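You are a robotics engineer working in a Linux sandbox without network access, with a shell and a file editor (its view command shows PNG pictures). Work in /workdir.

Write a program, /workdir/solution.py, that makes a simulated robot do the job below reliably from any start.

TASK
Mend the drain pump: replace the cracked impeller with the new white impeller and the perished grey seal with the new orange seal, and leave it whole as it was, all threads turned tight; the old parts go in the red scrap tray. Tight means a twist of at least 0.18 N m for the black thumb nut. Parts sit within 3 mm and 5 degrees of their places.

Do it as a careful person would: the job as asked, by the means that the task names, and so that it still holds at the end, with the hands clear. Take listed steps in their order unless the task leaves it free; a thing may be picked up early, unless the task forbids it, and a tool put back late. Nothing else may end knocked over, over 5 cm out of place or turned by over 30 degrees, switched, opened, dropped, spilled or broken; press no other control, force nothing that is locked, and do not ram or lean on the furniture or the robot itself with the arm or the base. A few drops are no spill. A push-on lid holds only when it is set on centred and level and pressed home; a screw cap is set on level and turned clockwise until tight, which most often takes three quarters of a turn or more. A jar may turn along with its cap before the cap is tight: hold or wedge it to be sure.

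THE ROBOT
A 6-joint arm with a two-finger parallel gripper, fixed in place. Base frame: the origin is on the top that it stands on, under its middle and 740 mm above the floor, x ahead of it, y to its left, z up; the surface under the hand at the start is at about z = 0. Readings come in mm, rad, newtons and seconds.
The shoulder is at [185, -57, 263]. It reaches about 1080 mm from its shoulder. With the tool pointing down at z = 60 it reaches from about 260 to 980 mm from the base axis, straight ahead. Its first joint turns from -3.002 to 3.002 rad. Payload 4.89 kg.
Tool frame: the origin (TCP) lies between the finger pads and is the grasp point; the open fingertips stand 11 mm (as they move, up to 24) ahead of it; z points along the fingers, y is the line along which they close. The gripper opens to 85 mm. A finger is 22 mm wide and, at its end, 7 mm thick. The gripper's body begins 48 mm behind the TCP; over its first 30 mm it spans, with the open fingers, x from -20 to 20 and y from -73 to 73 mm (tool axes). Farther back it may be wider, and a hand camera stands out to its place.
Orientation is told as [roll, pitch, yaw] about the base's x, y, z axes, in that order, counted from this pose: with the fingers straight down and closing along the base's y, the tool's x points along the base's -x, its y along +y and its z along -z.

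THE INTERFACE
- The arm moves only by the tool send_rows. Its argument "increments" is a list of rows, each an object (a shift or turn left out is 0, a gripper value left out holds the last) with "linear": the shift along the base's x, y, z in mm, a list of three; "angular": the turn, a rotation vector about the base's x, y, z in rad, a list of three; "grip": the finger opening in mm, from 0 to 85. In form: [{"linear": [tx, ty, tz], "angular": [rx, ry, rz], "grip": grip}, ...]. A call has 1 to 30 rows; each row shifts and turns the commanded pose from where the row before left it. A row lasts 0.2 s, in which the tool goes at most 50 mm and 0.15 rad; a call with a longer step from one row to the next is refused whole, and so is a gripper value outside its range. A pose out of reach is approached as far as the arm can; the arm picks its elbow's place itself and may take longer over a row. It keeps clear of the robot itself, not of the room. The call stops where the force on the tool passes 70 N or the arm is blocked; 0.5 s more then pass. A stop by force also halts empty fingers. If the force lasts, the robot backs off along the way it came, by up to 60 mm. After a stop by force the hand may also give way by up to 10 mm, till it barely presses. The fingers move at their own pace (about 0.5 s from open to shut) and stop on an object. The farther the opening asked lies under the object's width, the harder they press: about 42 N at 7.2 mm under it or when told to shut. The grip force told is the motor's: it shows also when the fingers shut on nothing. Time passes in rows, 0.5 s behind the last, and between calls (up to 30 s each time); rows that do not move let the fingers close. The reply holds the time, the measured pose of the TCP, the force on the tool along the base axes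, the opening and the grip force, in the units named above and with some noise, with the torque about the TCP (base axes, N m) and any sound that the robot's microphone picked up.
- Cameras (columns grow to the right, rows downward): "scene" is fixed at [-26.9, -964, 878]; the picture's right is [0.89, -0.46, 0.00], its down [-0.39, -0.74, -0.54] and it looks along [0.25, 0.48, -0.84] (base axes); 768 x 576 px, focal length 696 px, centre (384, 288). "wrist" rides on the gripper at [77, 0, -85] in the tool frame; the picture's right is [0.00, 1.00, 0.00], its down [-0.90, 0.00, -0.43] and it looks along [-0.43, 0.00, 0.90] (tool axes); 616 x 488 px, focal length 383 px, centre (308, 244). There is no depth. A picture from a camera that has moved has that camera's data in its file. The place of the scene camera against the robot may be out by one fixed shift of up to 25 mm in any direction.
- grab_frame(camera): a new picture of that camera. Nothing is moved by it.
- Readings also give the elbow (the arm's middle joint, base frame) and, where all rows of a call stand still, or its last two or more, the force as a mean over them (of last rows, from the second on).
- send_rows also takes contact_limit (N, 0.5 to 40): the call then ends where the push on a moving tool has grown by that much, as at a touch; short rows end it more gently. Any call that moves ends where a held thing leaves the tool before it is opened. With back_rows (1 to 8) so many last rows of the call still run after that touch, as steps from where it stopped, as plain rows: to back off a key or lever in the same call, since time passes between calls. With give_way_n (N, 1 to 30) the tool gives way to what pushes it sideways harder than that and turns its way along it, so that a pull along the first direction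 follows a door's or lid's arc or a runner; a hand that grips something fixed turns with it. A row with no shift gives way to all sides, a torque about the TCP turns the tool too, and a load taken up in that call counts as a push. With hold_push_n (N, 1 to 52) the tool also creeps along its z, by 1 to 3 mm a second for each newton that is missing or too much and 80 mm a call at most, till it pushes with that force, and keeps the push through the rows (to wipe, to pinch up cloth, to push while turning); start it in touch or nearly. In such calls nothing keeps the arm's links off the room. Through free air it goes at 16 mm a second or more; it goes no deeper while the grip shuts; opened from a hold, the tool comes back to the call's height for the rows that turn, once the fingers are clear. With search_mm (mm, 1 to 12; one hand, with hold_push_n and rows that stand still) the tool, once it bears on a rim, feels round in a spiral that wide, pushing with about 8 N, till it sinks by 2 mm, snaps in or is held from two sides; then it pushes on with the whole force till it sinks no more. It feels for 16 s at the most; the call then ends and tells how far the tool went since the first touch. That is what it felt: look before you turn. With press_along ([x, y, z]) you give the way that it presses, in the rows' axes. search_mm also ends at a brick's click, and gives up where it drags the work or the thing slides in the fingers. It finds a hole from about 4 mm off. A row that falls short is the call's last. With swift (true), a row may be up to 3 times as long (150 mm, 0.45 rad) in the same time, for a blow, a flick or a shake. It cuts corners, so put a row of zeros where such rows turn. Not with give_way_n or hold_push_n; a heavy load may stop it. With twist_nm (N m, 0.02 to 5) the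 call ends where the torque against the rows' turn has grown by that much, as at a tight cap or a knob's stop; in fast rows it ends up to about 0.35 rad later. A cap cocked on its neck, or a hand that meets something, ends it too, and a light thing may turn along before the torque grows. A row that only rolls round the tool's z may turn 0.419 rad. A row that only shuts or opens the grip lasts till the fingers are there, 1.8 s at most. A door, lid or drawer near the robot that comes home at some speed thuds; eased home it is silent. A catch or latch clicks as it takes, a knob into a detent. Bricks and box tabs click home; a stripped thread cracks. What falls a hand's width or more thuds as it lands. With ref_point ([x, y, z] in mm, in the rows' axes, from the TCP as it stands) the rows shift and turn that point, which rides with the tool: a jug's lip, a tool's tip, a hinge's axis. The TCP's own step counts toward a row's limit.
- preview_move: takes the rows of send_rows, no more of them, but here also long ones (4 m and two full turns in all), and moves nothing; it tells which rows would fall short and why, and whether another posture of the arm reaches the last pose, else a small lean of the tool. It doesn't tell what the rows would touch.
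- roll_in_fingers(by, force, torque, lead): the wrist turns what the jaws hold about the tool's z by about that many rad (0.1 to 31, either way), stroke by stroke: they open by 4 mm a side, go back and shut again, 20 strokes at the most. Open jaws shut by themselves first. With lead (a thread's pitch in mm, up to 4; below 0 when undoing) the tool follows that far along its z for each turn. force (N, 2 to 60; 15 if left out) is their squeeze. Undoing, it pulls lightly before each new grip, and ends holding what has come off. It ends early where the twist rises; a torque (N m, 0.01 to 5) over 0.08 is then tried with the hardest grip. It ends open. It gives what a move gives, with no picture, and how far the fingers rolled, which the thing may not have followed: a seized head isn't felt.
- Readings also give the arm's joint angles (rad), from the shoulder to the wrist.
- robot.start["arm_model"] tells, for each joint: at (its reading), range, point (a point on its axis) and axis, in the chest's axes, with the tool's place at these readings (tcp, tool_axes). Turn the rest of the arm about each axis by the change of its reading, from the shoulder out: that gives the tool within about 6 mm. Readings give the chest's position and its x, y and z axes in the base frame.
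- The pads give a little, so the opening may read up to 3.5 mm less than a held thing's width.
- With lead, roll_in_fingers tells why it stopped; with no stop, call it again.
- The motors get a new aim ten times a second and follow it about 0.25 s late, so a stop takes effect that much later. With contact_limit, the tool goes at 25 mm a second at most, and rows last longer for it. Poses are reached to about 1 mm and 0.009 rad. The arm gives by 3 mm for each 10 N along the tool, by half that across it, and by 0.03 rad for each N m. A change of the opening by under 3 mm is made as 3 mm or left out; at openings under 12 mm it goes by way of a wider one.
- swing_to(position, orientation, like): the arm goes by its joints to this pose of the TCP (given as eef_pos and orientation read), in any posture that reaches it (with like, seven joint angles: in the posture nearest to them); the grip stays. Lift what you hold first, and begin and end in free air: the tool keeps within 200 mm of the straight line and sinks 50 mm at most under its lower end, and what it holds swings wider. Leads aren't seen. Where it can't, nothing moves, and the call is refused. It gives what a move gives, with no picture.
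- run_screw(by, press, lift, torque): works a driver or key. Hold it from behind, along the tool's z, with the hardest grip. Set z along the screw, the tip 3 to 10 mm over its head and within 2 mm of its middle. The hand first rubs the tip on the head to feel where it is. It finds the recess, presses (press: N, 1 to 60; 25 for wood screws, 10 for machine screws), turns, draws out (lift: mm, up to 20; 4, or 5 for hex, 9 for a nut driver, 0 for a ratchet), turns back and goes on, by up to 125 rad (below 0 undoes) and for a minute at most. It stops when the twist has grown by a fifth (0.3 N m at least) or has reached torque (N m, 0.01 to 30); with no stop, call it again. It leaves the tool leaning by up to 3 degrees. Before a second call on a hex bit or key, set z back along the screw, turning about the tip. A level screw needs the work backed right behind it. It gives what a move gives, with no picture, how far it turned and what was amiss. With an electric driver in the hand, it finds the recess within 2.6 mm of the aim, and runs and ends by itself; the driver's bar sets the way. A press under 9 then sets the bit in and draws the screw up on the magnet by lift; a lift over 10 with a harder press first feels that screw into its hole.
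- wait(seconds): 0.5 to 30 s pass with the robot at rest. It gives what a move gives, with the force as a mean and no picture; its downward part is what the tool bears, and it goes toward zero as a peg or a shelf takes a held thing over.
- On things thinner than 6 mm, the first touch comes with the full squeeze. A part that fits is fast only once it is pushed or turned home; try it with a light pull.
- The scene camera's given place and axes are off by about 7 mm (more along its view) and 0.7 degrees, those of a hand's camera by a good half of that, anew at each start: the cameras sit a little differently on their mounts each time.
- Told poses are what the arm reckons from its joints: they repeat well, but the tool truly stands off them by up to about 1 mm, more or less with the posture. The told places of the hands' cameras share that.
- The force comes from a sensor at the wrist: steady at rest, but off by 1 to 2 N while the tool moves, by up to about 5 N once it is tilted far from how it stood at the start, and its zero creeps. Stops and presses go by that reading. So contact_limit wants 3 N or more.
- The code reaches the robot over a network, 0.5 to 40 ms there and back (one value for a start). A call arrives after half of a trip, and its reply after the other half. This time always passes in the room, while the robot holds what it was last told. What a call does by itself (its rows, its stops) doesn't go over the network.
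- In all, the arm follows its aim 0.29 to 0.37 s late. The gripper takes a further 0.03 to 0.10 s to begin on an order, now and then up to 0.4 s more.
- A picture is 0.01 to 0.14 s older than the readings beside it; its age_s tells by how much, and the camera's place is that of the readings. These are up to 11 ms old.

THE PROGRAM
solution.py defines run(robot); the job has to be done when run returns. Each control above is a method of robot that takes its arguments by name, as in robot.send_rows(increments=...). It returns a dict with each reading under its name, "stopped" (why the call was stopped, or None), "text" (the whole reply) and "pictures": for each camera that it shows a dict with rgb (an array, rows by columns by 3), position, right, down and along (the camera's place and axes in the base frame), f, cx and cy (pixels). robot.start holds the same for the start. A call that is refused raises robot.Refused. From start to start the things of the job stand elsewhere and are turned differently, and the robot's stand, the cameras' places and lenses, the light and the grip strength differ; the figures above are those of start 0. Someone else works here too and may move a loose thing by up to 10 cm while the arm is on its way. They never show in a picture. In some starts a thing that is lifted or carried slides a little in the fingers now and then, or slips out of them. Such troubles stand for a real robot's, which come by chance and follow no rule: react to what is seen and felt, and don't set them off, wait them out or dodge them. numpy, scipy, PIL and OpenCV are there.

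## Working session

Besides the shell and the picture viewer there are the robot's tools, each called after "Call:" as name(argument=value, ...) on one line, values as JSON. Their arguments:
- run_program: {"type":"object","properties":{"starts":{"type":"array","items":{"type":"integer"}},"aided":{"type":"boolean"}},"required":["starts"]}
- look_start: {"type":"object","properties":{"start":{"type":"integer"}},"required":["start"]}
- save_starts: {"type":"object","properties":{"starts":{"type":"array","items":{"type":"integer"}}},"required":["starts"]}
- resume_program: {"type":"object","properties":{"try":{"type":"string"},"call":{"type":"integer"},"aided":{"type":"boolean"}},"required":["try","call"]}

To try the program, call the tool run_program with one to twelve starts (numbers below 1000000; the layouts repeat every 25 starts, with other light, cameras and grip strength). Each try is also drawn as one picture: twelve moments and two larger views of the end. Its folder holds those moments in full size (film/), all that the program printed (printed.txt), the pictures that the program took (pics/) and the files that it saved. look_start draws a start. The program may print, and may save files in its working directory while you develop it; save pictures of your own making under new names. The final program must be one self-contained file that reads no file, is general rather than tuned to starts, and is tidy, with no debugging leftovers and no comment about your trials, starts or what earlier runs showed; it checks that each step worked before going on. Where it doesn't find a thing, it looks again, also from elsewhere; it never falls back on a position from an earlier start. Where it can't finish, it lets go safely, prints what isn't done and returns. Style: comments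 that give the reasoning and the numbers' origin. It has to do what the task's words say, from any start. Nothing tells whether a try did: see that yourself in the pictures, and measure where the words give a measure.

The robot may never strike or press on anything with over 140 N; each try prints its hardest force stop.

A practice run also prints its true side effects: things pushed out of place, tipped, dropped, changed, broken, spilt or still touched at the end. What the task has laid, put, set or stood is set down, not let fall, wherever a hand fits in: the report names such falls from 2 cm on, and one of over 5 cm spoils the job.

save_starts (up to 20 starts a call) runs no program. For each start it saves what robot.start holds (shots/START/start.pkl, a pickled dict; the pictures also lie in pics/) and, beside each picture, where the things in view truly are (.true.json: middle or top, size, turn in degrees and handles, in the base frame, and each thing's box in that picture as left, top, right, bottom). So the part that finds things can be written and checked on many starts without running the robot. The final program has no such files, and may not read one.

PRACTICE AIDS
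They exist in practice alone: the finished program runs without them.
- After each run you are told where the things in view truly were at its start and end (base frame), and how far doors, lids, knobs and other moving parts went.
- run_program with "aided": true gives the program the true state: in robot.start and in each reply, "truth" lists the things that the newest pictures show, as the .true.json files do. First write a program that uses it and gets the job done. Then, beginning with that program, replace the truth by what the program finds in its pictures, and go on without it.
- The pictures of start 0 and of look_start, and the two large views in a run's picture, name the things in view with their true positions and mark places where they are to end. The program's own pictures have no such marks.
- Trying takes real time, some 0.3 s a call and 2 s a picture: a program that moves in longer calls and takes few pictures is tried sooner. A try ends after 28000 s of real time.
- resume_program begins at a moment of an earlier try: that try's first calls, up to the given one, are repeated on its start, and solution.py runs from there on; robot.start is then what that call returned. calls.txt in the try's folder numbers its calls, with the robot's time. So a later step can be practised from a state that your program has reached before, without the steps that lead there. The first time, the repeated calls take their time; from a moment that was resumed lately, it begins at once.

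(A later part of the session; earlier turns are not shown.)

```bash
cd /workdir && cat src/d_search.py src/e_arm.py
```

```text
def tints(rgb):
    """Red over green and green over blue, as shares of the whole light, and the brightness."""
    r, g, b = np.moveaxis(rgb, -1, 0)
    whole = r + g + b + 1
    return (r - g) / whole, (g - b) / whole, whole / 3


def white_balance(rgb):
    """Gains that undo a camera's colour cast, by the table's green."""
    pixels = cv2.GaussianBlur(rgb.astype(np.float32), (0, 0), 1.5).reshape(-1, 3)
    green = pixels[is_green(*tints(pixels))]
    if len(green) < 2000:
        return np.ones(3, np.float32)
    mean = np.median(green, 0)
    return (TABLE_GREEN * mean.sum() / mean).astype(np.float32)


TABLE_GREEN = np.array([0.301, 0.379, 0.320])  # its shares of red, green and blue in white light


# Colours only point out where to try a shape, so their bounds are wide enough for any cast.
def is_wood(rg, gb, light):
    yellow = np.interp(light, (190, 235), (0.068, 0.035))  # glare washes it out
    return (rg > -0.003) & (rg < 0.11) & (gb > yellow / 2) & (gb < 0.15) & (rg + gb > yellow) & (light > 70)


def is_green(rg, gb, light):
    return (rg < -0.035) & (gb > 0.005) & (light > 30)


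def is_blue(rg, gb, light):
    return (rg + gb < -0.08) & (gb < -0.03) & (light > 25)


def is_red(rg, gb, light):
    return (rg > 0.13) & (gb < 0.05) & (light > 35)


def is_orange(rg, gb, light):
    return (rg > 0.13) & (gb > 0.03) & (light > 35)


def is_pale(rg, gb, light):
    return (rg > -0.03) & (rg < 0.05) & (np.abs(gb) < 0.035) & (light > 95)


def is_grey(rg, gb, light):
    return (np.abs(rg + 0.01) < 0.03) & (gb > -0.06) & (gb < 0.025) & (light > 70)


def is_stained(rg, gb, light):
    return (rg > 0) & (rg < 0.12) & (gb > 0.02) & (light > 50) & (light < 170)


def is_dark(rg, gb, light):
    return (np.abs(rg) < 0.07) & (np.abs(gb) < 0.07) & (light < 105)


def is_dull(rg, gb, light):
    return is_dark(rg, gb, 0.7 * light)


class Kind:
    """A kind of thing, as the search knows it.

    Its colour covers a patch of about this size at this level over its origin. It looks the same
    after a turn by period (0 for a round thing); core is the part of its shape that is round.
    """

    def __init__(self, shape, colour, size, level, top, period=0.0, core=None):
        self.shape, self.colour, self.core = shape, colour, core or shape
        self.size, self.level, self.top, self.period = size, level, top, period
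        self.radius = size[0] / 2

    def turns(self):
        """The turns to try from the patch's own; a step moves the rim by some 5 mm."""
        step = 5 / self.radius
        if self.period < PI:
            return np.arange(0, self.period + 1e-9, step)
        return np.concatenate([half + step * np.arange(-3, 4) for half in np.arange(0, self.period - 1, PI)])

    def middle(self, pose):
        return pose.ahead(self.top / 2).p

    def turned_in(self, view, pose):
        """From its core's pose, the thing's pose and share of edges met, at up to 45 degrees about its axis.

        The core's edges fit at any turn, so each turn is tried with the other edges alone.
        """
        if not self.period:
            return pose, agreement(view, self.shape, pose)
        most, marks = min(self.period / 2, PI / 4), self.shape.beyond(self.core)
        poses = (pose * upright((0, 0), 0, angle) for angle in np.arange(-most, most, 0.5 / self.radius))
        pose = max(poses, key=lambda p: slide(view, marks, p, 0)[0])
        return fit([view], self.shape, pose, (0.3, 0.3, 0, 0, 0, 0.02), reaches=(2, 2, 1.5))


class Chart:
    """A square grid on the table, seen from above."""

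    def __init__(self, middle, reach, cell):
        steps = np.arange(-reach, reach + cell, cell)
        self.xy = np.stack(np.meshgrid(middle[0] + steps, middle[1] + steps, indexing='ij'), -1)
        self.cell = cell

    def paint(self, views, colour, z):
        """Which cells, at this height, show this colour in any of the views."""
        cells = np.dstack([self.xy, np.full(self.xy.shape[:2], z)])
        return np.max([sample(view.mask(colour), view.project(cells)) for view in views], 0)

    def patches(self, layer, size):
        """How much better the layer fills a rectangle than the band round it, and at which turn."""
        band = 4 + 0.12 * size[0]
        half = math.ceil((math.hypot(*size) / 2 + band) / self.cell)
        x, y = np.mgrid[-half:half + 1, -half:half + 1] * self.cell
        angles = np.arange(18) * PI / 18 if size[0] != size[1] else np.zeros(1)
        scores = []
        for c, s in zip(np.cos(angles), np.sin(angles)):
            beyond = np.maximum(np.abs(c * x + s * y) - size[0] / 2, np.abs(c * y - s * x) - size[1] / 2)
            inner, outer = beyond <= 0, (beyond > 0) & (beyond <= band)
            scores.append(cv2.filter2D(layer, -1, (inner / inner.sum() - outer / outer.sum()).astype(np.float32)))
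        return np.max(scores, 0), angles[np.argmax(scores, 0)]

    def blur(self, layer, mm):
        return cv2.GaussianBlur(layer.astype(np.float32), (0, 0), mm / self.cell)

    def opened(self, mask, mm):
        """The mask without what is narrower than this."""
        size = round(mm / self.cell) | 1
        brush = cv2.getStructuringElement(cv2.MORPH_ELLIPSE, (size, size))
        return cv2.morphologyEx(mask.astype(np.uint8), cv2.MORPH_OPEN, brush) > 0

    def depth(self, mask):
        """How far each cell lies inside the mask, in mm; below 0 outside it."""
        inner, outer = (cv2.distanceTransform(m.astype(np.uint8), cv2.DIST_L2, 5) for m in (mask, ~mask))
        return np.clip(inner - outer, -1e4, 1e4) * self.cell

    def hull(self, xy):
        """The mask of all that lies between these points."""
        mask = np.zeros(self.xy.shape[:2], np.uint8)
        if len(xy):
            cv2.fillConvexPoly(mask, cv2.convexHull(self.index(xy)[:, ::-1].astype(np.int32)), 1)
        return mask > 0

    def index(self, xy):
        index = np.round((np.asarray(xy)[..., :2] - self.xy[0, 0]) / self.cell).astype(int)
        return np.clip(index, 0, len(self.xy) - 1)

    def at(self, layer, xy):
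        index = self.index(xy)
        return layer[index[..., 0], index[..., 1]]

    def away(self, xy):
        return np.linalg.norm(self.xy - np.asarray(xy)[:2], axis=-1)

    def peaks(self, layer, least, apart, count):
        layer, found = layer.copy(), []
        while len(found) < count and layer.max() > least:
            found.append(self.xy.reshape(-1, 2)[layer.argmax()])
            layer[self.away(found[-1]) < apart] = least
        return found


def board_guesses(view, hub):
    """Where, in the arm's reach, a view from afar shows the most wood with blue on it."""
    chart = Chart(hub, 1000, 8)
    wood = chart.paint([view], is_wood, BOARD)
    blue = chart.paint([view], is_blue, BOARD) * (chart.blur(wood, 50) > 0.2)
    reach = (chart.away(hub) > 380) & (chart.away(hub) < 760)
    return chart.peaks(chart.blur(wood + 4 * blue, 120) * reach, 0.1, 350, 2)


class Ground:
    """What pictures from above tell of the work top round a place on the board.

    Each layer tells how far a cell lies inside: the board, bare wood or table, the room that board
    and table make up together, and the space that is free of anything tall.
    """

    def __init__(self, views, middle, hub):
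        chart = self.chart = Chart(middle, 600, 4)
        wood, green, red = (chart.paint(views, colour, BOARD) > 0.5 for colour in (is_wood, is_green, is_red))
        # The pump and the mat may cut the board's wood in pieces. Other wood lies far off, and what
        # passes for wood on the leaflet is narrow.
        _, pieces = cv2.connectedComponents(chart.opened(wood, 24).astype(np.uint8))
        board = chart.hull(chart.xy[np.isin(pieces, pieces[chart.opened(wood, 72) & (chart.away(middle) < 280)])])
        self.board = chart.depth(board)
        self.bare = np.maximum(chart.depth(~chart.opened(~wood, 8) & board),
                               chart.depth(~chart.opened(~green, 8) & ~board))
        _, pieces = cv2.connectedComponents((~chart.opened(~(board | green | red), 44)).astype(np.uint8))
        room = pieces == max(1, chart.at(pieces, middle))
        self.room = chart.depth(room)
        # Whatever else is near the board counts as tall, like the leaflet; only the robot's foot doesn't.
        self.free = chart.depth(room | (self.board < -240) | (chart.away(hub) < 260))

    def height(self, xy, margin=2.0):
        """The ground's height, with the board taken as larger by the margin."""
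        return BOARD * (self.chart.at(self.board, xy) > -margin)


def sightings(views, kind, chart, allowed, height):
    """Upright poses at which a thing's colour stands out, with how well its shape fits, the best first.

    height tells for a place how high the thing's origin would lie there.
    """
    paint = chart.paint(views, kind.colour, height(chart.xy.mean((0, 1))) + kind.level)
    scores, angles = chart.patches(paint, kind.size)
    found = []
    for xy in chart.peaks(scores * allowed, max(0.06, 0.2 * (scores * allowed).max()), kind.radius, 6):
        guess = upright(xy, height(xy), chart.at(angles, xy))
        view = max(views, key=lambda v: len(v.outline(kind.shape, guess)[0]))
        _, pose = slide(view, kind.shape, guess, 10 + 0.15 * kind.radius, kind.turns())
        pose, share = fit([view], kind.shape, pose)
        found.append((share, pose))
    return sorted(found, key=lambda f: -f[0])


BOX = np.array([80.0, 80.0, 28.0])  # within this, a thing's picture shifts but hardly changes
# Axes that point every way, some 22 degrees apart.
ATTITUDES = [turn(heading * UP) @ turn([0, tilt, 0]) for tilt in np.arange(9) * PI / 8
             for heading in np.linspace(0, 2 * PI, max(1, round(16 * math.sin(tilt))), endpoint=False)]


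class Hunt:
    """The search of several close views for a part that may lie any way up.

    possible tells of a pose whether the part can lie so.
    """

    def __init__(self, views, kind, possible):
        self.views, self.kind, self.possible = views, kind, possible
        self.radius = kind.core.corners[:, 0].max()
        self.step = 0.12 * self.radius  # in mm, and about as many pixels
        self.edges = [self.edge_maps(view) for view in views]
        self.pose, self.merit = None, 0.0

    def edge_maps(self, view):
        """For twelve directions, one map under another: how near an edge of the part's colour runs that way."""
        coloured = cv2.dilate(view.mask(self.kind.colour), np.ones((7, 7), np.uint8))
        brush = cv2.getStructuringElement(cv2.MORPH_ELLIPSE, (round(1.8 * self.step) | 1,) * 2)
        maps = (np.maximum(0, view.edge_field(0.1) @ way[:2]) ** 2 * coloured for way in compass(12).astype(np.float32))
        return np.vstack([cv2.GaussianBlur(cv2.dilate(m, brush), (0, 0), 0.45 * self.step) for m in maps])

    def scores(self, shape, pose, spots):
        """For each view, how well its maps bear out the shape when it is slid by each of the spots."""
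        for view, edges, slid in zip(self.views, self.edges, spots):
            _, pixels, normals = view.outline(shape, pose, blocked=False)
            ways = np.round(np.arctan2(normals[:, 1], normals[:, 0]) * 12 / PI) % 12
            pixels = (pixels + np.outer(ways, [0, len(view.rgb)]))[::len(pixels) // 60 + 1]
            yield sample(edges, pixels + slid[:, None]).mean(1) if len(pixels) >= 12 else np.zeros(len(slid))

    def guesses(self, middle):
        """Slides the part's round core through a box in all attitudes. Gives the best few at two places."""
        sides = (np.arange(-side / 2, side / 2 + self.step, self.step) for side in BOX)
        shifts = np.stack(np.meshgrid(*sides), -1).reshape(-1, 3)
        # Shifts that fall on the same spot of a picture are scored once.
        slid = (np.round((view.project(middle + shifts) - view.project(middle)) / self.step) for view in self.views)
        spots, indices = zip(*(np.unique(steps * self.step, axis=0, return_inverse=True) for steps in slid))

        def score(pose):
            return sum(seen[index.ravel()] for seen, index in zip(self.scores(self.kind.core, pose, spots), indices))

        poses = [Pose(middle, axes).ahead(-self.kind.top / 2) for axes in ATTITUDES]
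        scores = np.array([score(pose) for pose in poses]) / len(self.views)
        for _ in range(2):
            if scores.max() < 0.38:
                return
            near = np.linalg.norm((shifts - shifts[scores.max(0).argmax()])[:, :2], axis=1) < 1.5 * self.radius
            for k in np.argsort(-scores[:, near].max(1))[:5]:
                yield Pose(poses[k].p + shifts[near][scores[k, near].argmax()], poses[k].R)
            scores[:, near] = 0

    def spun(self, guess):
        """The core's pose from a guess, turned about its axis till the rest of the shape fits best."""
        pose, _ = fit(self.views, self.kind.core, guess, (3, 3, 3, 0.2, 0.2, 0.2), reaches=(5, 4, 3, 2))
        angles = np.arange(0, self.kind.period + 1e-9, 4 / self.kind.radius)
        poses = (pose * upright((0, 0), 0, angle) for angle in angles)
        return max(poses, key=lambda p: sum(self.scores(self.kind.shape, p, np.zeros((len(self.views), 1, 2))))[0])

    def weigh(self, guess):
        pose, _ = fit(self.views, self.kind.shape, guess, (2, 2, 2, 0.1, 0.1, 0.1))
        merit = evidence(self.views, self.kind.shape, pose)
        if merit > self.merit and self.possible(pose):
            self.pose, self.merit = pose, merit

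    def through(self, middles):
        """Searches the boxes round these points in turn. Gives the part's pose, or None.

        The evidence for a part comes to 0.55 and more; clutter gives 0.35 at the most.
        """
        for middle in middles:
            for guess in self.guesses(middle):
                self.weigh(self.spun(guess))
            if self.merit > 0.5:
                break
        if self.pose is None:
            return None
        # A fit may have caught the wrong ones of like edges, so it is begun anew from all round.
        for guess in self.guesses(self.kind.middle(self.pose)):
            self.weigh(self.spun(guess))
        self.weigh(self.pose * upright((0, 0), 0, PI))
        self.weigh(self.pose.ahead(self.kind.top) * Pose([0, 0, 0], FLIP))
        for nudge in np.diag([3, 3, 4, 0.15, 0.15, 0.15]):
            self.weigh(self.pose.moved(nudge))
            self.weigh(self.pose.moved(-nudge))
        return self.pose if self.merit > 0.42 else None


class Mishap(Exception):
    """A step went wrong in a way that a fresh look and another try may mend."""


class Dropped(Mishap):
    """What the hand carried has left it."""


STILL = {}  # a row that doesn't move
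ROLL = 2.85  # the wrist rolls to 3.05 rad either way
WRIST = 242.0  # its middle lies this far behind the TCP
STIFFNESS = np.array([6.5, 6.5, 3.0])  # N per mm, with the tool pointing down


class Arm:
    """Moves in the base frame. Every move counts from the measured pose, so errors don't add up."""

    def __init__(self, robot):
        self.robot, start = robot, robot.start
        self.heard, self.carrying = '', False
        self.note(start)
        model = start['arm_model']
        self.hub = (start['chest position'] + np.array(model['point'][0]) @ start['chest axes'])[:2]
        # The wrist stands this far beside the plane in which the arm bends.
        self.side = abs(np.subtract(model['tcp'], model['point'][0]) @ model['axis'][1])
        self.mount = self.tool.inverse() * View(start['pictures']['wrist']).told

    def note(self, reply):
        self.tool = Pose(reply['eef_pos'], Rotation.from_euler('xyz', reply['orientation']).as_matrix() @ FLIP)
        self.opening, self.roll = reply['grip_width'], reply['joint angles'][6]
        self.force, self.twist = np.array(reply.get('mean force', reply['contact_force'])), reply['torque'][2]
        self.heard += str(reply.get('heard', ''))
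        self.stopped = reply['stopped'] or next((key for key in reply if 'out of reach' in key), '')

    def call(self, rows, **options):
        try:
            self.note(self.robot.send_rows(increments=rows, **options))
        except self.robot.Refused as refusal:
            raise Mishap(f'a move was refused ({refusal})') from None

    def send(self, rows, **options):
        """Runs the rows and tells whether they all ran."""
        for first in range(0, len(rows), 30):
            self.call(rows[first:first + 30], **options)
            stopped = self.stopped
            if self.carrying and 'left the tool' in stopped:
                self.call([STILL] * 3)  # emptied fingers shut in this time
            if self.carrying and self.opening < 3:
                raise Dropped('the part slipped from the fingers')
            if stopped:
                return False
        return True

    # The arm's build

    def heading(self, tool):
        """The first joint's angle at this pose."""
        x, y = tool.ahead(-WRIST).p[:2] - self.hub
        return math.atan2(y, x) - math.asin(min(1.0, self.side / math.hypot(x, y)))

    def hinge(self, tool):
        """The axis about which shoulder and elbow bend at this pose."""
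        return turn(self.heading(tool) * UP)[:, 1]

    def roll_at(self, tool):
        x, y, _ = self.hinge(tool) @ tool.R
        return math.atan2(x, y)

    def rolled(self, xy, z, roll, pitch=0.0):
        """The pose at this place in which the wrist has about this roll."""
        return hand(xy, z, self.heading(hand(xy, z, 0)) - roll, pitch)

    def balls(self, tool, opening, width):
        """Middles and radii of balls that fill the hand and the wrist, for fingers that shut on this width."""
        pad, tip = opening / 2, tip_ahead(width)
        finger = [(x, pad + 3.5, tip - back, 3.5) for x in (-7.5, 0, 7.5) for back in (3.5, 10.5, 17.5)]
        finger += [(x, pad + 8, tip - 28, 10) for x in (-3, 3)] + [(0, pad + 12, tip - 50, 16), (0, 52, -42, 21)]
        body = [(0, 0, -back, r) for back, r in ((68, 20), (95, 42), (140, 42), (190, 50), (WRIST, 55))]
        camera = [(82, 0, -92, 28)]
        balls = np.array(finger + [(x, -y, z, r) for x, y, z, r in finger] + body + camera)
        # The joint before the wrist lies 100 mm from it, and the forearm ends beside that.
        hinge = self.hinge(tool)
        joint = tool.ahead(-WRIST).p + 100 * unit(np.cross(hinge, tool.R[:, 2]))
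        return np.vstack([tool(balls[:, :3]), joint, joint - self.side * hinge]), np.r_[balls[:, 3], 55, 55]

    # Moves

    def path(self, start, goal, step=45.0, angle=0.14):
        """Rows that go round the robot, and turn the way that keeps the wrist off its stops."""
        def polar(pose):
            x, y = pose.p[:2] - self.hub
            lean = rotvec(turn(-pose.yaw * UP) @ pose.R @ FLIP)
            return np.r_[math.hypot(x, y), math.atan2(y, x), pose.p[2], pose.yaw, lean]

        begin = polar(start)
        change = polar(goal) - begin
        change[1] = wrap(change[1])
        way_round = wrap(self.heading(goal) - self.heading(start)) - self.roll_at(goal) + self.roll_at(start)
        change[3] = way_round + wrap(change[3] - way_round)
        length = np.linalg.norm([change[0], change[1] * (begin[0] + max(0, change[0])), change[2]])
        count = max(1, math.ceil(max(length / step, (abs(change[3]) + np.linalg.norm(change[4:])) / angle)))
        rows, last = [], start
        for share in np.arange(1, count + 1) / count:
            r, bearing, z, yaw, *lean = begin + share * change
            xy = self.hub + [r * math.cos(bearing), r * math.sin(bearing)]
            here = Pose([*xy, z], turn(yaw * UP) @ turn(lean) @ FLIP)
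            rows.append({'linear': (here.p - last.p).tolist(), 'angular': rotvec(here.R @ last.R.T).tolist()})
            last = here
        return rows

    def reaches(self, goal, clear):
        over = goal.at_height(clear + 150 * goal.lean)
        rows = self.path(self.tool, over, 120, 0.6) + self.path(over, goal, 120)
        try:
            return 'would fall short' not in self.robot.preview_move(increments=rows)
        except self.robot.Refused:
            return False

    def go(self, goal, opening=None):
        """A move through free air, as far as the arm reaches. Tells whether it got there."""
        for _ in range(3):
            rows = self.path(self.tool, goal) + [STILL]
            if opening is not None:
                rows[0]['grip'] = opening
            if self.send(rows) or 'reach' in self.stopped:
                return not self.stopped
            # Fingertips that pressed on a part count as having held it; that stop is harmless.
            if self.stopped and 'left the tool' not in self.stopped:
                break
        raise Mishap('the arm met something on its way')

    def cross(self, goal, opening):
        """A move high up. Where the direct way is barred, it goes upright and farther from the mast behind the arm."""
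        if self.go(goal, opening):
            return
        for pose in (self.tool, goal):
            x, y = pose.p[:2] - self.hub
            xy = self.hub + turn(-0.1 * math.atan2(y, x) * UP)[:2, :2] @ (x, y)
            self.go(self.rolled(xy, pose.p[2], self.roll_at(pose)), opening)
        self.go(goal)

    def creep(self, goal, limit, step):
        """A slow move that ends at a touch. Tells whether it did."""
        self.send(self.path(self.tool, goal, step), contact_limit=limit)
        return 'force' in self.stopped

    def feel(self, z, limit=3.0, step=1.5):
        return self.creep(self.tool.at_height(z), limit, step)

    def rise(self, z):
        if self.tool.p[2] < z - 3:
            self.go(self.tool.at_height(z))

    def travel(self, goal, clear, opening=None):
        """Up to the clear height, across, and down by feel; a small correction is made where the hand is."""
        def far():
            return np.linalg.norm((goal.p - self.tool.p)[:2]) > 12 or self.tool.angle_to(goal) > 0.2

        # A leaning hand swings its wrist wide and low.
        over, high = max(goal.p[2], clear + 150 * goal.lean), clear + 150 * max(goal.lean, self.tool.lean)
        if far() or over == goal.p[2]:
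            self.rise(high)
            self.cross(goal.at_height(max(over, high)), opening)
            if high > over + 5:
                self.go(goal.at_height(over))
        elif opening is not None and abs(opening - self.opening) > 2:
            self.grip(opening)
        if goal.p[2] < over and (far() or self.creep(goal, 10, 10)):
            raise Mishap("the hand didn't get down to its place")

    def settle(self, goal):
        """A move ends up to 1 mm off its aim; a few small ones halve that."""
        for _ in range(3):
            if np.abs(goal.p - self.tool.p).max() < 0.5 and self.tool.angle_to(goal) < 0.012:
                return
            self.send(self.path(self.tool, goal))

    def lower(self, goal, limit=5.0, up=UP):
        """Comes down on the goal, mending its line on the way. Tells whether it touched.

        The joints' play depends on the way they last moved, so the corrections go downward too.
        """
        for above in (8, 3, 0):
            if (self.tool.p - goal.p) @ up > above + 1 or above == 0:
                if self.creep(Pose(goal.p + above * up, goal.R), limit, 4 if above else 1.5):
                    return True
        return False

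    def ease(self):
        """Gives way to what pushes on the hand, so that it doesn't jump when the fingers open."""
        for _ in range(3):
            self.send([STILL, STILL])
            if np.abs(self.force).max() < 2 + 5 * self.tool.lean:  # leaning puts the sensor off
                return
            self.send([{'linear': np.clip(0.9 * self.force / STIFFNESS, -15, 15).tolist()}])

    def grip(self, opening, rest=0):
        self.send([{'grip': opening}] + [STILL] * rest)

    def spin(self, angle, lead=0.0, step=0.41, **options):
        """Turns about the vertical, rising by lead for each turn anticlockwise."""
        count = max(1, math.ceil(abs(angle) / step))
        row = {'angular': [0, 0, angle / count], 'linear': [0, 0, lead * angle / count / (2 * PI)]}
        return self.send([row] * count, **options)

    def press(self, force):
        """Pushes down ever harder, till something snaps home or the force is reached."""
        self.heard = ''
        for _ in range(30):
            if self.force[2] > force or 'snap' in self.heard:
                return
            # Pushed along the tool, the arm also leans sideways; that is taken out as it comes.
            shift = np.clip(0.7 * self.force / STIFFNESS, -1, 1)
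            shift[2] = -np.clip((force + 2 - self.force[2]) / STIFFNESS[2], 0.7, 2.5)
            self.send([{'linear': shift.tolist()}, STILL, STILL])
```

```bash
cd /workdir && cat src/f_cell.py
```

```text
class Lost(Mishap):
    """A sign that a thing isn't where it was thought to be."""

    def __init__(self, thing, sign="the picture doesn't show the"):
        super().__init__(f'{sign} {thing.name}')
        self.thing = thing


class Unfinished(Exception):
    """The job can't go on."""


AROUND = np.arange(12) * PI / 6


class Grasp:
    """A way to hold a part, which is this wide there.

    The pads pinch it within span of this level over its origin, so far aside from its axis, and
    their tips reach this deep past the pinch.
    """

    def __init__(self, width, opening, level, span, depth, aside=0.0, yaws=AROUND):
        self.width, self.opening, self.level, self.span = width, opening, level, span
        self.depth, self.aside, self.yaws = depth, aside, yaws

    def tool(self, yaw, pitch=0.0):
        """The tool's pose in the part's frame."""
        return hand((0, 0), self.level, yaw, pitch) * Pose([0, self.aside, self.depth - tip_ahead(self.width)])

    def bite(self, held):
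        """How far the pinch lies inside the pads' edges, with the part at this pose in the tool's frame."""
        x, _, z = held(np.outer(self.level + np.linspace(-1, 1, 5) * self.span, UP)).T
        return np.minimum(11 - np.abs(x), tip_ahead(self.width) - z).max()


class Thing(Kind):
    """One thing of the job. It is fitted with the first of its grasps; others serve when it has tipped.

    where is 'pump', 'hand', 'loose' or 'tray'. Before it is pressed or screwed home it stands proud of its seat.
    """

    def __init__(self, name, kind, grasps=(), seat=None, proud=0.0, where='loose'):
        super().__init__(*kind)
        self.name, self.grasps, self.seat, self.proud, self.where = name, grasps, seat, proud, where
        self.pose = None
        # The share of its edges that it must show; a large thing meets few by chance.
        self.enough = 0.45 if self.radius > 60 else 0.6


def make_nut(name, x):
    return Thing(name, (NUT, is_dark, (25, 25), 15, 18), [Grasp(26.3, 38, 12, 4, 6)], Pose([x, 0, EAR]), THREAD, 'pump')


def make_wheel(name, colour, where):
    """An impeller is held by its hub, the fingertips just over the vanes, or else across its disc."""
    yaws = np.arange(8) * PI / 4
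    grasps = [Grasp(14.8, 26, 19.5, 3, 5, yaws=yaws[::2]), Grasp(38.0, 50, 1, 0, 6, yaws=yaws)]
    kind = (IMPELLER, colour, (34, 34), 6, 24.7, PI / 2, HUB)
    return Thing(name, kind, grasps, Pose([0, 0, IMPELLER_SEAT]), 1.5, where)


def make_ring(name, colour, where):
    """A seal is held by its wall, as it squashes when held across."""
    grasps = [Grasp(6.7, 16, 9, 2.5, 3.2, aside=24.3)]
    return Thing(name, (SEAL, colour, (54, 54), 10, 12), grasps, Pose([0, 0, FLANGE]), 8, where)


def make_cover(name):
    """The chamber is held by its inlet, best so that the camera sees both ears, or else by its skirt."""
    grasps = [Grasp(30.7, 45, 62, 6, 8, yaws=(PI / 2, -PI / 2)), Grasp(30.7, 45, 62, 6, 8), Grasp(66.2, 82, 20, 15, 8)]
    return Thing(name, (CHAMBER, is_grey, (100, 60), 40, 70, 2 * PI, POT), grasps, Pose([0, 0, FLANGE]), 0, 'pump')


SEEN = 0.55  # the pump shows 0.7 of its edges and more; other things seldom match half of them
ROUND_THE_WRIST = (-2.35, -0.8, 0.8, 2.35)


class Cell:
    """Keeps track of where everything is, and finds what isn't where it was."""

    def __init__(self, robot):
        self.robot, self.arm = robot, Arm(robot)
        self.fault, self.gains, self.ground = np.zeros(6), None, None
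        self.load = self.grasp = self.held = None  # what the hand carries, how, and its pose in the tool's frame
        self.pump = Thing('pump', (MOTOR, is_blue, (170, 120), 23, 145, 2 * PI))
        self.tray = Thing('scrap tray', (TRAY, is_red, (150, 120), 25, 28, PI))
        self.nuts = [make_nut('first thumb nut', STUD_X), make_nut('second thumb nut', -STUD_X)]
        self.chamber = make_cover('chamber')
        self.old_impeller = make_wheel('cracked impeller', is_stained, 'pump')
        self.new_impeller = make_wheel('new impeller', is_pale, 'loose')
        self.old_seal = make_ring('perished seal', is_dull, 'pump')
        self.new_seal = make_ring('new seal', is_orange, 'loose')
        self.parts = self.nuts + [self.chamber, self.old_impeller, self.new_impeller, self.old_seal, self.new_seal]
        self.pump.shape = self.pump_with()

    # What is where

    def pump_with(self, but=None):
        shape = MOTOR
        for part in self.parts:
            covered = self.chamber.where == 'pump' and part not in self.nuts + [self.chamber]
            if part.where == 'pump' and part is not but and not covered:
                shape = shape.plus(part.shape, part.seat)
        return shape

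    def record(self, part, where, pose=None):
        part.where, part.pose = where, pose
        self.load = part if where == 'hand' else None
        self.arm.carrying = where == 'hand'
        self.pump.shape = self.pump_with()

    def seat(self, part):
        return self.pump.pose * part.seat

    def bodies(self, but):
        """The shapes and poses of all that stands about."""
        loose = [(t.shape, t.pose) for t in [self.tray] + self.parts if t is not but and t.pose]
        return [(self.pump_with(but), self.pump.pose)] + loose

    def scene(self, but):
        scene = Shape()
        for shape, pose in self.bodies(but):
            scene = scene.plus(shape, pose)
        return scene

    def clear(self):
        """The TCP's height at which the hand and its load pass over everything."""
        if not self.load:
            return 200.0
        swing = np.linalg.norm(self.held(self.load.shape.corners), axis=1).max()
        return max(200.0, self.scene(None).corners[:, 2].max() + swing + 14)

    # Pictures

    def look(self):
        picture = self.robot.grab_frame(camera='wrist')['pictures']['wrist']
        if self.gains is None:
            self.gains = white_balance(picture['rgb'])
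        view = View(picture, self.arm.tool, self.arm.opening, self.fault, self.gains)
        if not self.load:
            return view
        self.check_load(view)
        return view.behind(self.load.shape, view.tool * self.held)

    def check_load(self, view):
        """Finds how the load sits now. It can slide along the pads, swing between them and roll on them."""
        near, part, pivot = view.from_tool(), self.load, Pose([0, 0, tip_ahead(self.arm.opening) - 4])

        def fitted(guess, freedom, reaches):
            held, share = part.turned_in(near, fit([near], part.core, guess, freedom, reaches=reaches)[0])
            return evidence([near], part.shape, held), share, held

        fits = [fitted(self.held, (1, 0.5, 0, 0, 0, 0), (3, 2, 2, 1.5))]
        steady = fits[0][1] > 0.6  # most edges still lie as they did, so a wide swing is unlikely
        tries = [slide(near, part.core, pivot.moved([0, 0, down, 0, swing, 0]) * pivot.inverse() * self.held, 7)
                 for down in (-3, 0, 3, 6, 9) for swing in ([0] if steady else np.arange(-4, 5) * 0.1)]
        for _, guess in sorted(tries, key=lambda t: -t[0])[:4]:
            merit, share, held = fitted(guess, (2, 1, 2, 0.02, 0.05, 0), (6, 4, 3, 2, 2, 1.5))
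            # A freer fit meets up to 4 in 100 edges more by chance.
            fits.append((merit - 0.045 - 0.5 * steady * (self.held.inverse() * held).tilt, share, held))
        _, share, held = max(fits, key=lambda f: f[0])
        if share > 0.4:
            self.held = held

    def from_above(self, xy, height):
        """Pictures straight down on a place, with the hand on each side of the camera in turn."""
        out = np.asarray(xy)[:2] - self.arm.hub
        xy = self.arm.hub + unit(out) * np.clip(np.linalg.norm(out), 430, 720)
        for roll in sorted(ROUND_THE_WRIST, reverse=self.arm.roll > 0):
            eye = self.arm.rolled(xy, height, roll, self.arm.mount.tilt)
            self.arm.travel(eye * Pose(-self.arm.mount.p), LEAFLET, None if self.load else 85)
            yield self.look()

    def from_around(self, xy):
        """Close pictures of a place, from four sides and two heights."""
        for roll in sorted(ROUND_THE_WRIST, reverse=self.arm.roll > 0):
            self.arm.travel(self.arm.rolled(xy, 255 if abs(roll) > PI / 2 else 215, roll), self.clear(), 0)
            yield self.look()

    # Finding things

    def places(self):
        """Where the pump may stand: by the fixed camera, else anywhere in front of the robot."""
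        picture = self.robot.grab_frame(camera='scene')['pictures']['scene']
        yield from board_guesses(View(picture, gains=white_balance(picture['rgb'])), self.arm.hub)
        for bearing in (0, -0.7, -1.4, 0.7, 1.4):
            yield self.arm.hub + 560 * np.array([math.cos(bearing), math.sin(bearing)])

    def find_pump(self):
        """Gives the pump's pose, and pictures from right over it that all bear it out."""
        shape = self.pump.shape
        for place in self.places():
            for view in self.from_above(place, 580):
                ground = Ground([view], place, self.arm.hub)
                found = sightings([view], self.pump, ground.chart, ground.room > 0, lambda xy: 0.0)
                if found and found[0][0] > SEEN:
                    high = list(self.from_above(found[0][1].p, 580))
                    fits = [fit([v], shape, slide(v, shape, found[0][1], 30, (-0.03, 0, 0.03))[1]) for v in high]
                    if min(share for _, share in fits) > SEEN + 0.05:
                        return upright(np.mean([pose.p for pose, _ in fits], 0), 0, fits[0][0].yaw), high
        raise Unfinished('the pump is nowhere to be seen')

    def calibrate(self):
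        """Finds how the wrist camera truly sits, from views of the pump from all sides and two heights."""
        (pose, high), shape = self.find_pump(), self.pump.shape
        views = high + list(self.from_around(pose.p))
        # The camera's place is told to about 4 mm and 0.4 degrees.
        trust, matches = np.array([6, 6, 6, 0.015, 0.015, 0.015]), []
        for view in views:
            points, pixels, normals = view.outline(shape, slide(view, shape, pose, 20, (-0.03, 0, 0.03))[1])
            matches.append((view, points, pixels, normals, np.ones(len(points))))
        pose, fault = solve(matches, pose, (20, 20, 0, 0, 0, 0.1), self.fault, trust)
        for view in views:
            view.fault = fault
        pose, _ = fit(views, shape, pose, trust=trust, reaches=(6, 5, 4, 3, 3, 2, 2, 1.5))
        # The pump may have been moved between two of the pictures.
        if min(agreement(view, shape, pose) for view in views) < SEEN:
            raise Mishap("the pictures of the pump don't agree")
        self.pump.pose, self.fault = pose, views[0].fault
        self.ground = Ground(high, pose.p, self.arm.hub)
        for thing in (self.tray, self.new_seal, self.new_impeller):
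            if not self.spot(thing, high):
                self.search(thing)

    def spot(self, thing, views):
        """Looks for an upright thing all over these views, save where others are known to be."""
        chart = self.ground.chart
        allowed = self.ground.room > 0
        for other in [self.pump, self.tray] + self.parts:
            if other is not thing and other.pose:
                allowed = allowed & (chart.away(other.pose.p) > 0.5 * other.size[1])
        height = (lambda xy: 0.0) if thing is self.pump else self.ground.height
        found = sightings(views, thing, chart, allowed, height)
        if found and found[0][0] > thing.enough:
            thing.pose = found[0][1]
            return True
        return False

    def search(self, thing):
        """Looks from above: round the pump, then on all sides of it."""
        middle = self.pump.pose.p
        for place, height in [(middle, 580)] + [(middle + 200 * out, 460) for out in compass(4)]:
            for view in self.from_above(place, height):
                if self.spot(thing, [view]):
                    return
        raise Unfinished(f'the {thing.name} is nowhere to be seen')

    def survey(self):
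        """Checks from above whether anything has been moved."""
        views = list(self.from_above(self.pump.pose.p, 520))
        for thing in [self.pump, self.tray] + self.parts:
            if thing.where == 'loose' and thing.pose and thing.pose.tilt < 0.05:
                if not any(self.follow(thing, view) for view in views):
                    self.spot(thing, views)

    def boxes(self, part, xy, scene):
        """Where round a place a part may lie, the nearest first: on the ground, and on what stands there."""
        steps = [np.array([x, y]) for x in range(-2, 3) for y in range(-2, 3) if abs(x * y) < 4]
        for step in sorted(steps, key=np.linalg.norm):
            middle = xy + step * BOX[:2]
            if self.ground.chart.at(self.ground.room, middle) > -BOX[0] / 2:
                near = np.linalg.norm(scene.corners[:, :2] - middle, axis=1) < BOX[0]
                for z in np.arange(BOARD, scene.corners[near, 2].max(initial=BOARD) + 1, BOX[2]):
                    yield np.r_[middle, z + part.top / 2 + 4]

    def can_lie(self, part, pose, scene):
        """A part can't be off the work top, be sunk into it or into other things, nor be where its twin is."""
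        corners, middle = pose(part.shape.corners), part.middle(pose)
        twins = [other.middle(other.pose or self.seat(other)) for other in self.parts
                 if other.shape is part.shape and other is not part]
        return (self.ground.chart.at(self.ground.room, middle) > -10
                and np.all(corners[:, 2] > self.ground.height(corners, -8) - 3) and scene.gaps(corners).min() > -4
                and all(np.linalg.norm(twin - middle) > 10 for twin in twins))

    def hunt(self, part, xy):
        """Searches round a place. What it finds far out or faintly, it looks at again from right there."""
        scene = self.scene(part)
        for _ in range(2):
            views = [view.behind(scene) for view in self.from_around(xy)]
            hunt = Hunt(views, part, lambda pose: self.can_lie(part, pose, scene))
            pose = hunt.through(self.boxes(part, xy, scene))
            if not pose or (hunt.merit > 0.55 and np.linalg.norm(part.middle(pose)[:2] - xy) < 60):
                break
            xy = part.middle(pose)[:2]
        return pose

    def locate(self, part):
        """Finds a part that has fallen or been moved, however it lies: near where it was, then farther off."""
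        chart, was = self.ground.chart, part.pose or self.seat(part)
        reach = chart.away(self.arm.hub)
        barred = (self.ground.room < 0) | (self.ground.free < 20) | (reach < 300) | (reach > 820)
        for station in chart.peaks(-chart.away(was.p) - 1e4 * barred, -800, 200, 16):
            pose = self.hunt(part, station)
            if pose:
                return self.found(part, pose, was)
        raise Unfinished(f'the {part.name} is nowhere to be seen')

    def found(self, part, pose, was):
        """Records where a part turned up."""
        middle, axis = part.middle(pose), pose.R[:, 2]
        if not part.period:
            # A seal is the same either way up. A round part is best gripped along its level diameter.
            axis = -axis if part.shape is SEAL and axis[2] < 0 else axis
            axes = turn(math.atan2(axis[1], axis[0]) * UP) @ turn([0, math.acos(np.clip(axis[2], -1, 1)), 0])
            pose = Pose(middle, axes).ahead(-part.top / 2)
        if np.linalg.norm(middle - part.middle(was)) < 3 and axis @ was.R[:, 2] > 0.99:
            part.enough -= 0.1  # it was there after all, and shows few of its edges in this place
        stands = pose.tilt * part.radius < 2.5  # as near as the pictures tell
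        if stands:
            z, floor = middle[2] - part.top / 2, self.ground.height(middle)
            pose = upright(middle, floor if abs(z - floor) < 2.5 else z, pose.yaw)
        off_seat = pose.p - self.seat(part).p
        in_tray = np.all(np.abs(self.tray.pose.inverse()(middle)) < (70, 55, 22))
        if stands and math.hypot(*off_seat[:2]) < 3 and -4 < off_seat[2] < part.proud + 3:
            self.record(part, 'pump')
        else:
            self.record(part, 'tray' if in_tray and part.where == 'tray' else 'loose', pose)

    def follow(self, thing, view):
        """Corrects a thing's pose by a view. Tells whether it is still near where it was."""
        if thing is not self.pump:
            view = view.behind(self.scene(thing))
        pose, share = fit([view], thing.shape, thing.pose)
        if share < 0.7:
            turns = np.array([0, -4, 4]) / thing.radius if thing.period else (0.0,)
            other, better = fit([view], thing.shape, slide(view, thing.shape, thing.pose, 12, turns)[1])
            if better > share:
                pose, share = other, better
        if share > thing.enough:
            thing.pose = pose
        return share > thing.enough

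    def on_seat(self, part, view):
        """A part's pose on or just over its seat, as a close view shows it."""
        view, seat = view.behind(self.pump_with(part), self.pump.pose), self.seat(part)
        freedom = (1, 1, 2, 0.03, 0.03, 0) if part.shape is SEAL else (0.3, 0.3, 2, 0, 0, 0)
        fits = [fit([view], part.core, seat.raised(up), freedom) for up in np.arange(0, part.proud + 2, 3)]
        pose, share = part.turned_in(view, max(fits, key=lambda f: f[1])[0])
        if share < part.enough - 0.1:
            raise Lost(part)
        return pose

    def line_up(self, thing, goal, opening=None):
        """Brings the hand to goal(), which depends on where the thing is, till a picture confirms it."""
        for _ in range(5):
            self.arm.travel(goal(), self.clear(), opening)
            view = self.look()
            if not self.follow(thing, view):
                raise Lost(thing)
            if np.linalg.norm(goal().p - self.arm.tool.p) < 6 and self.arm.tool.angle_to(goal()) < 0.1:
                return view
        raise Mishap(f"the hand doesn't get to the {thing.name}")
```

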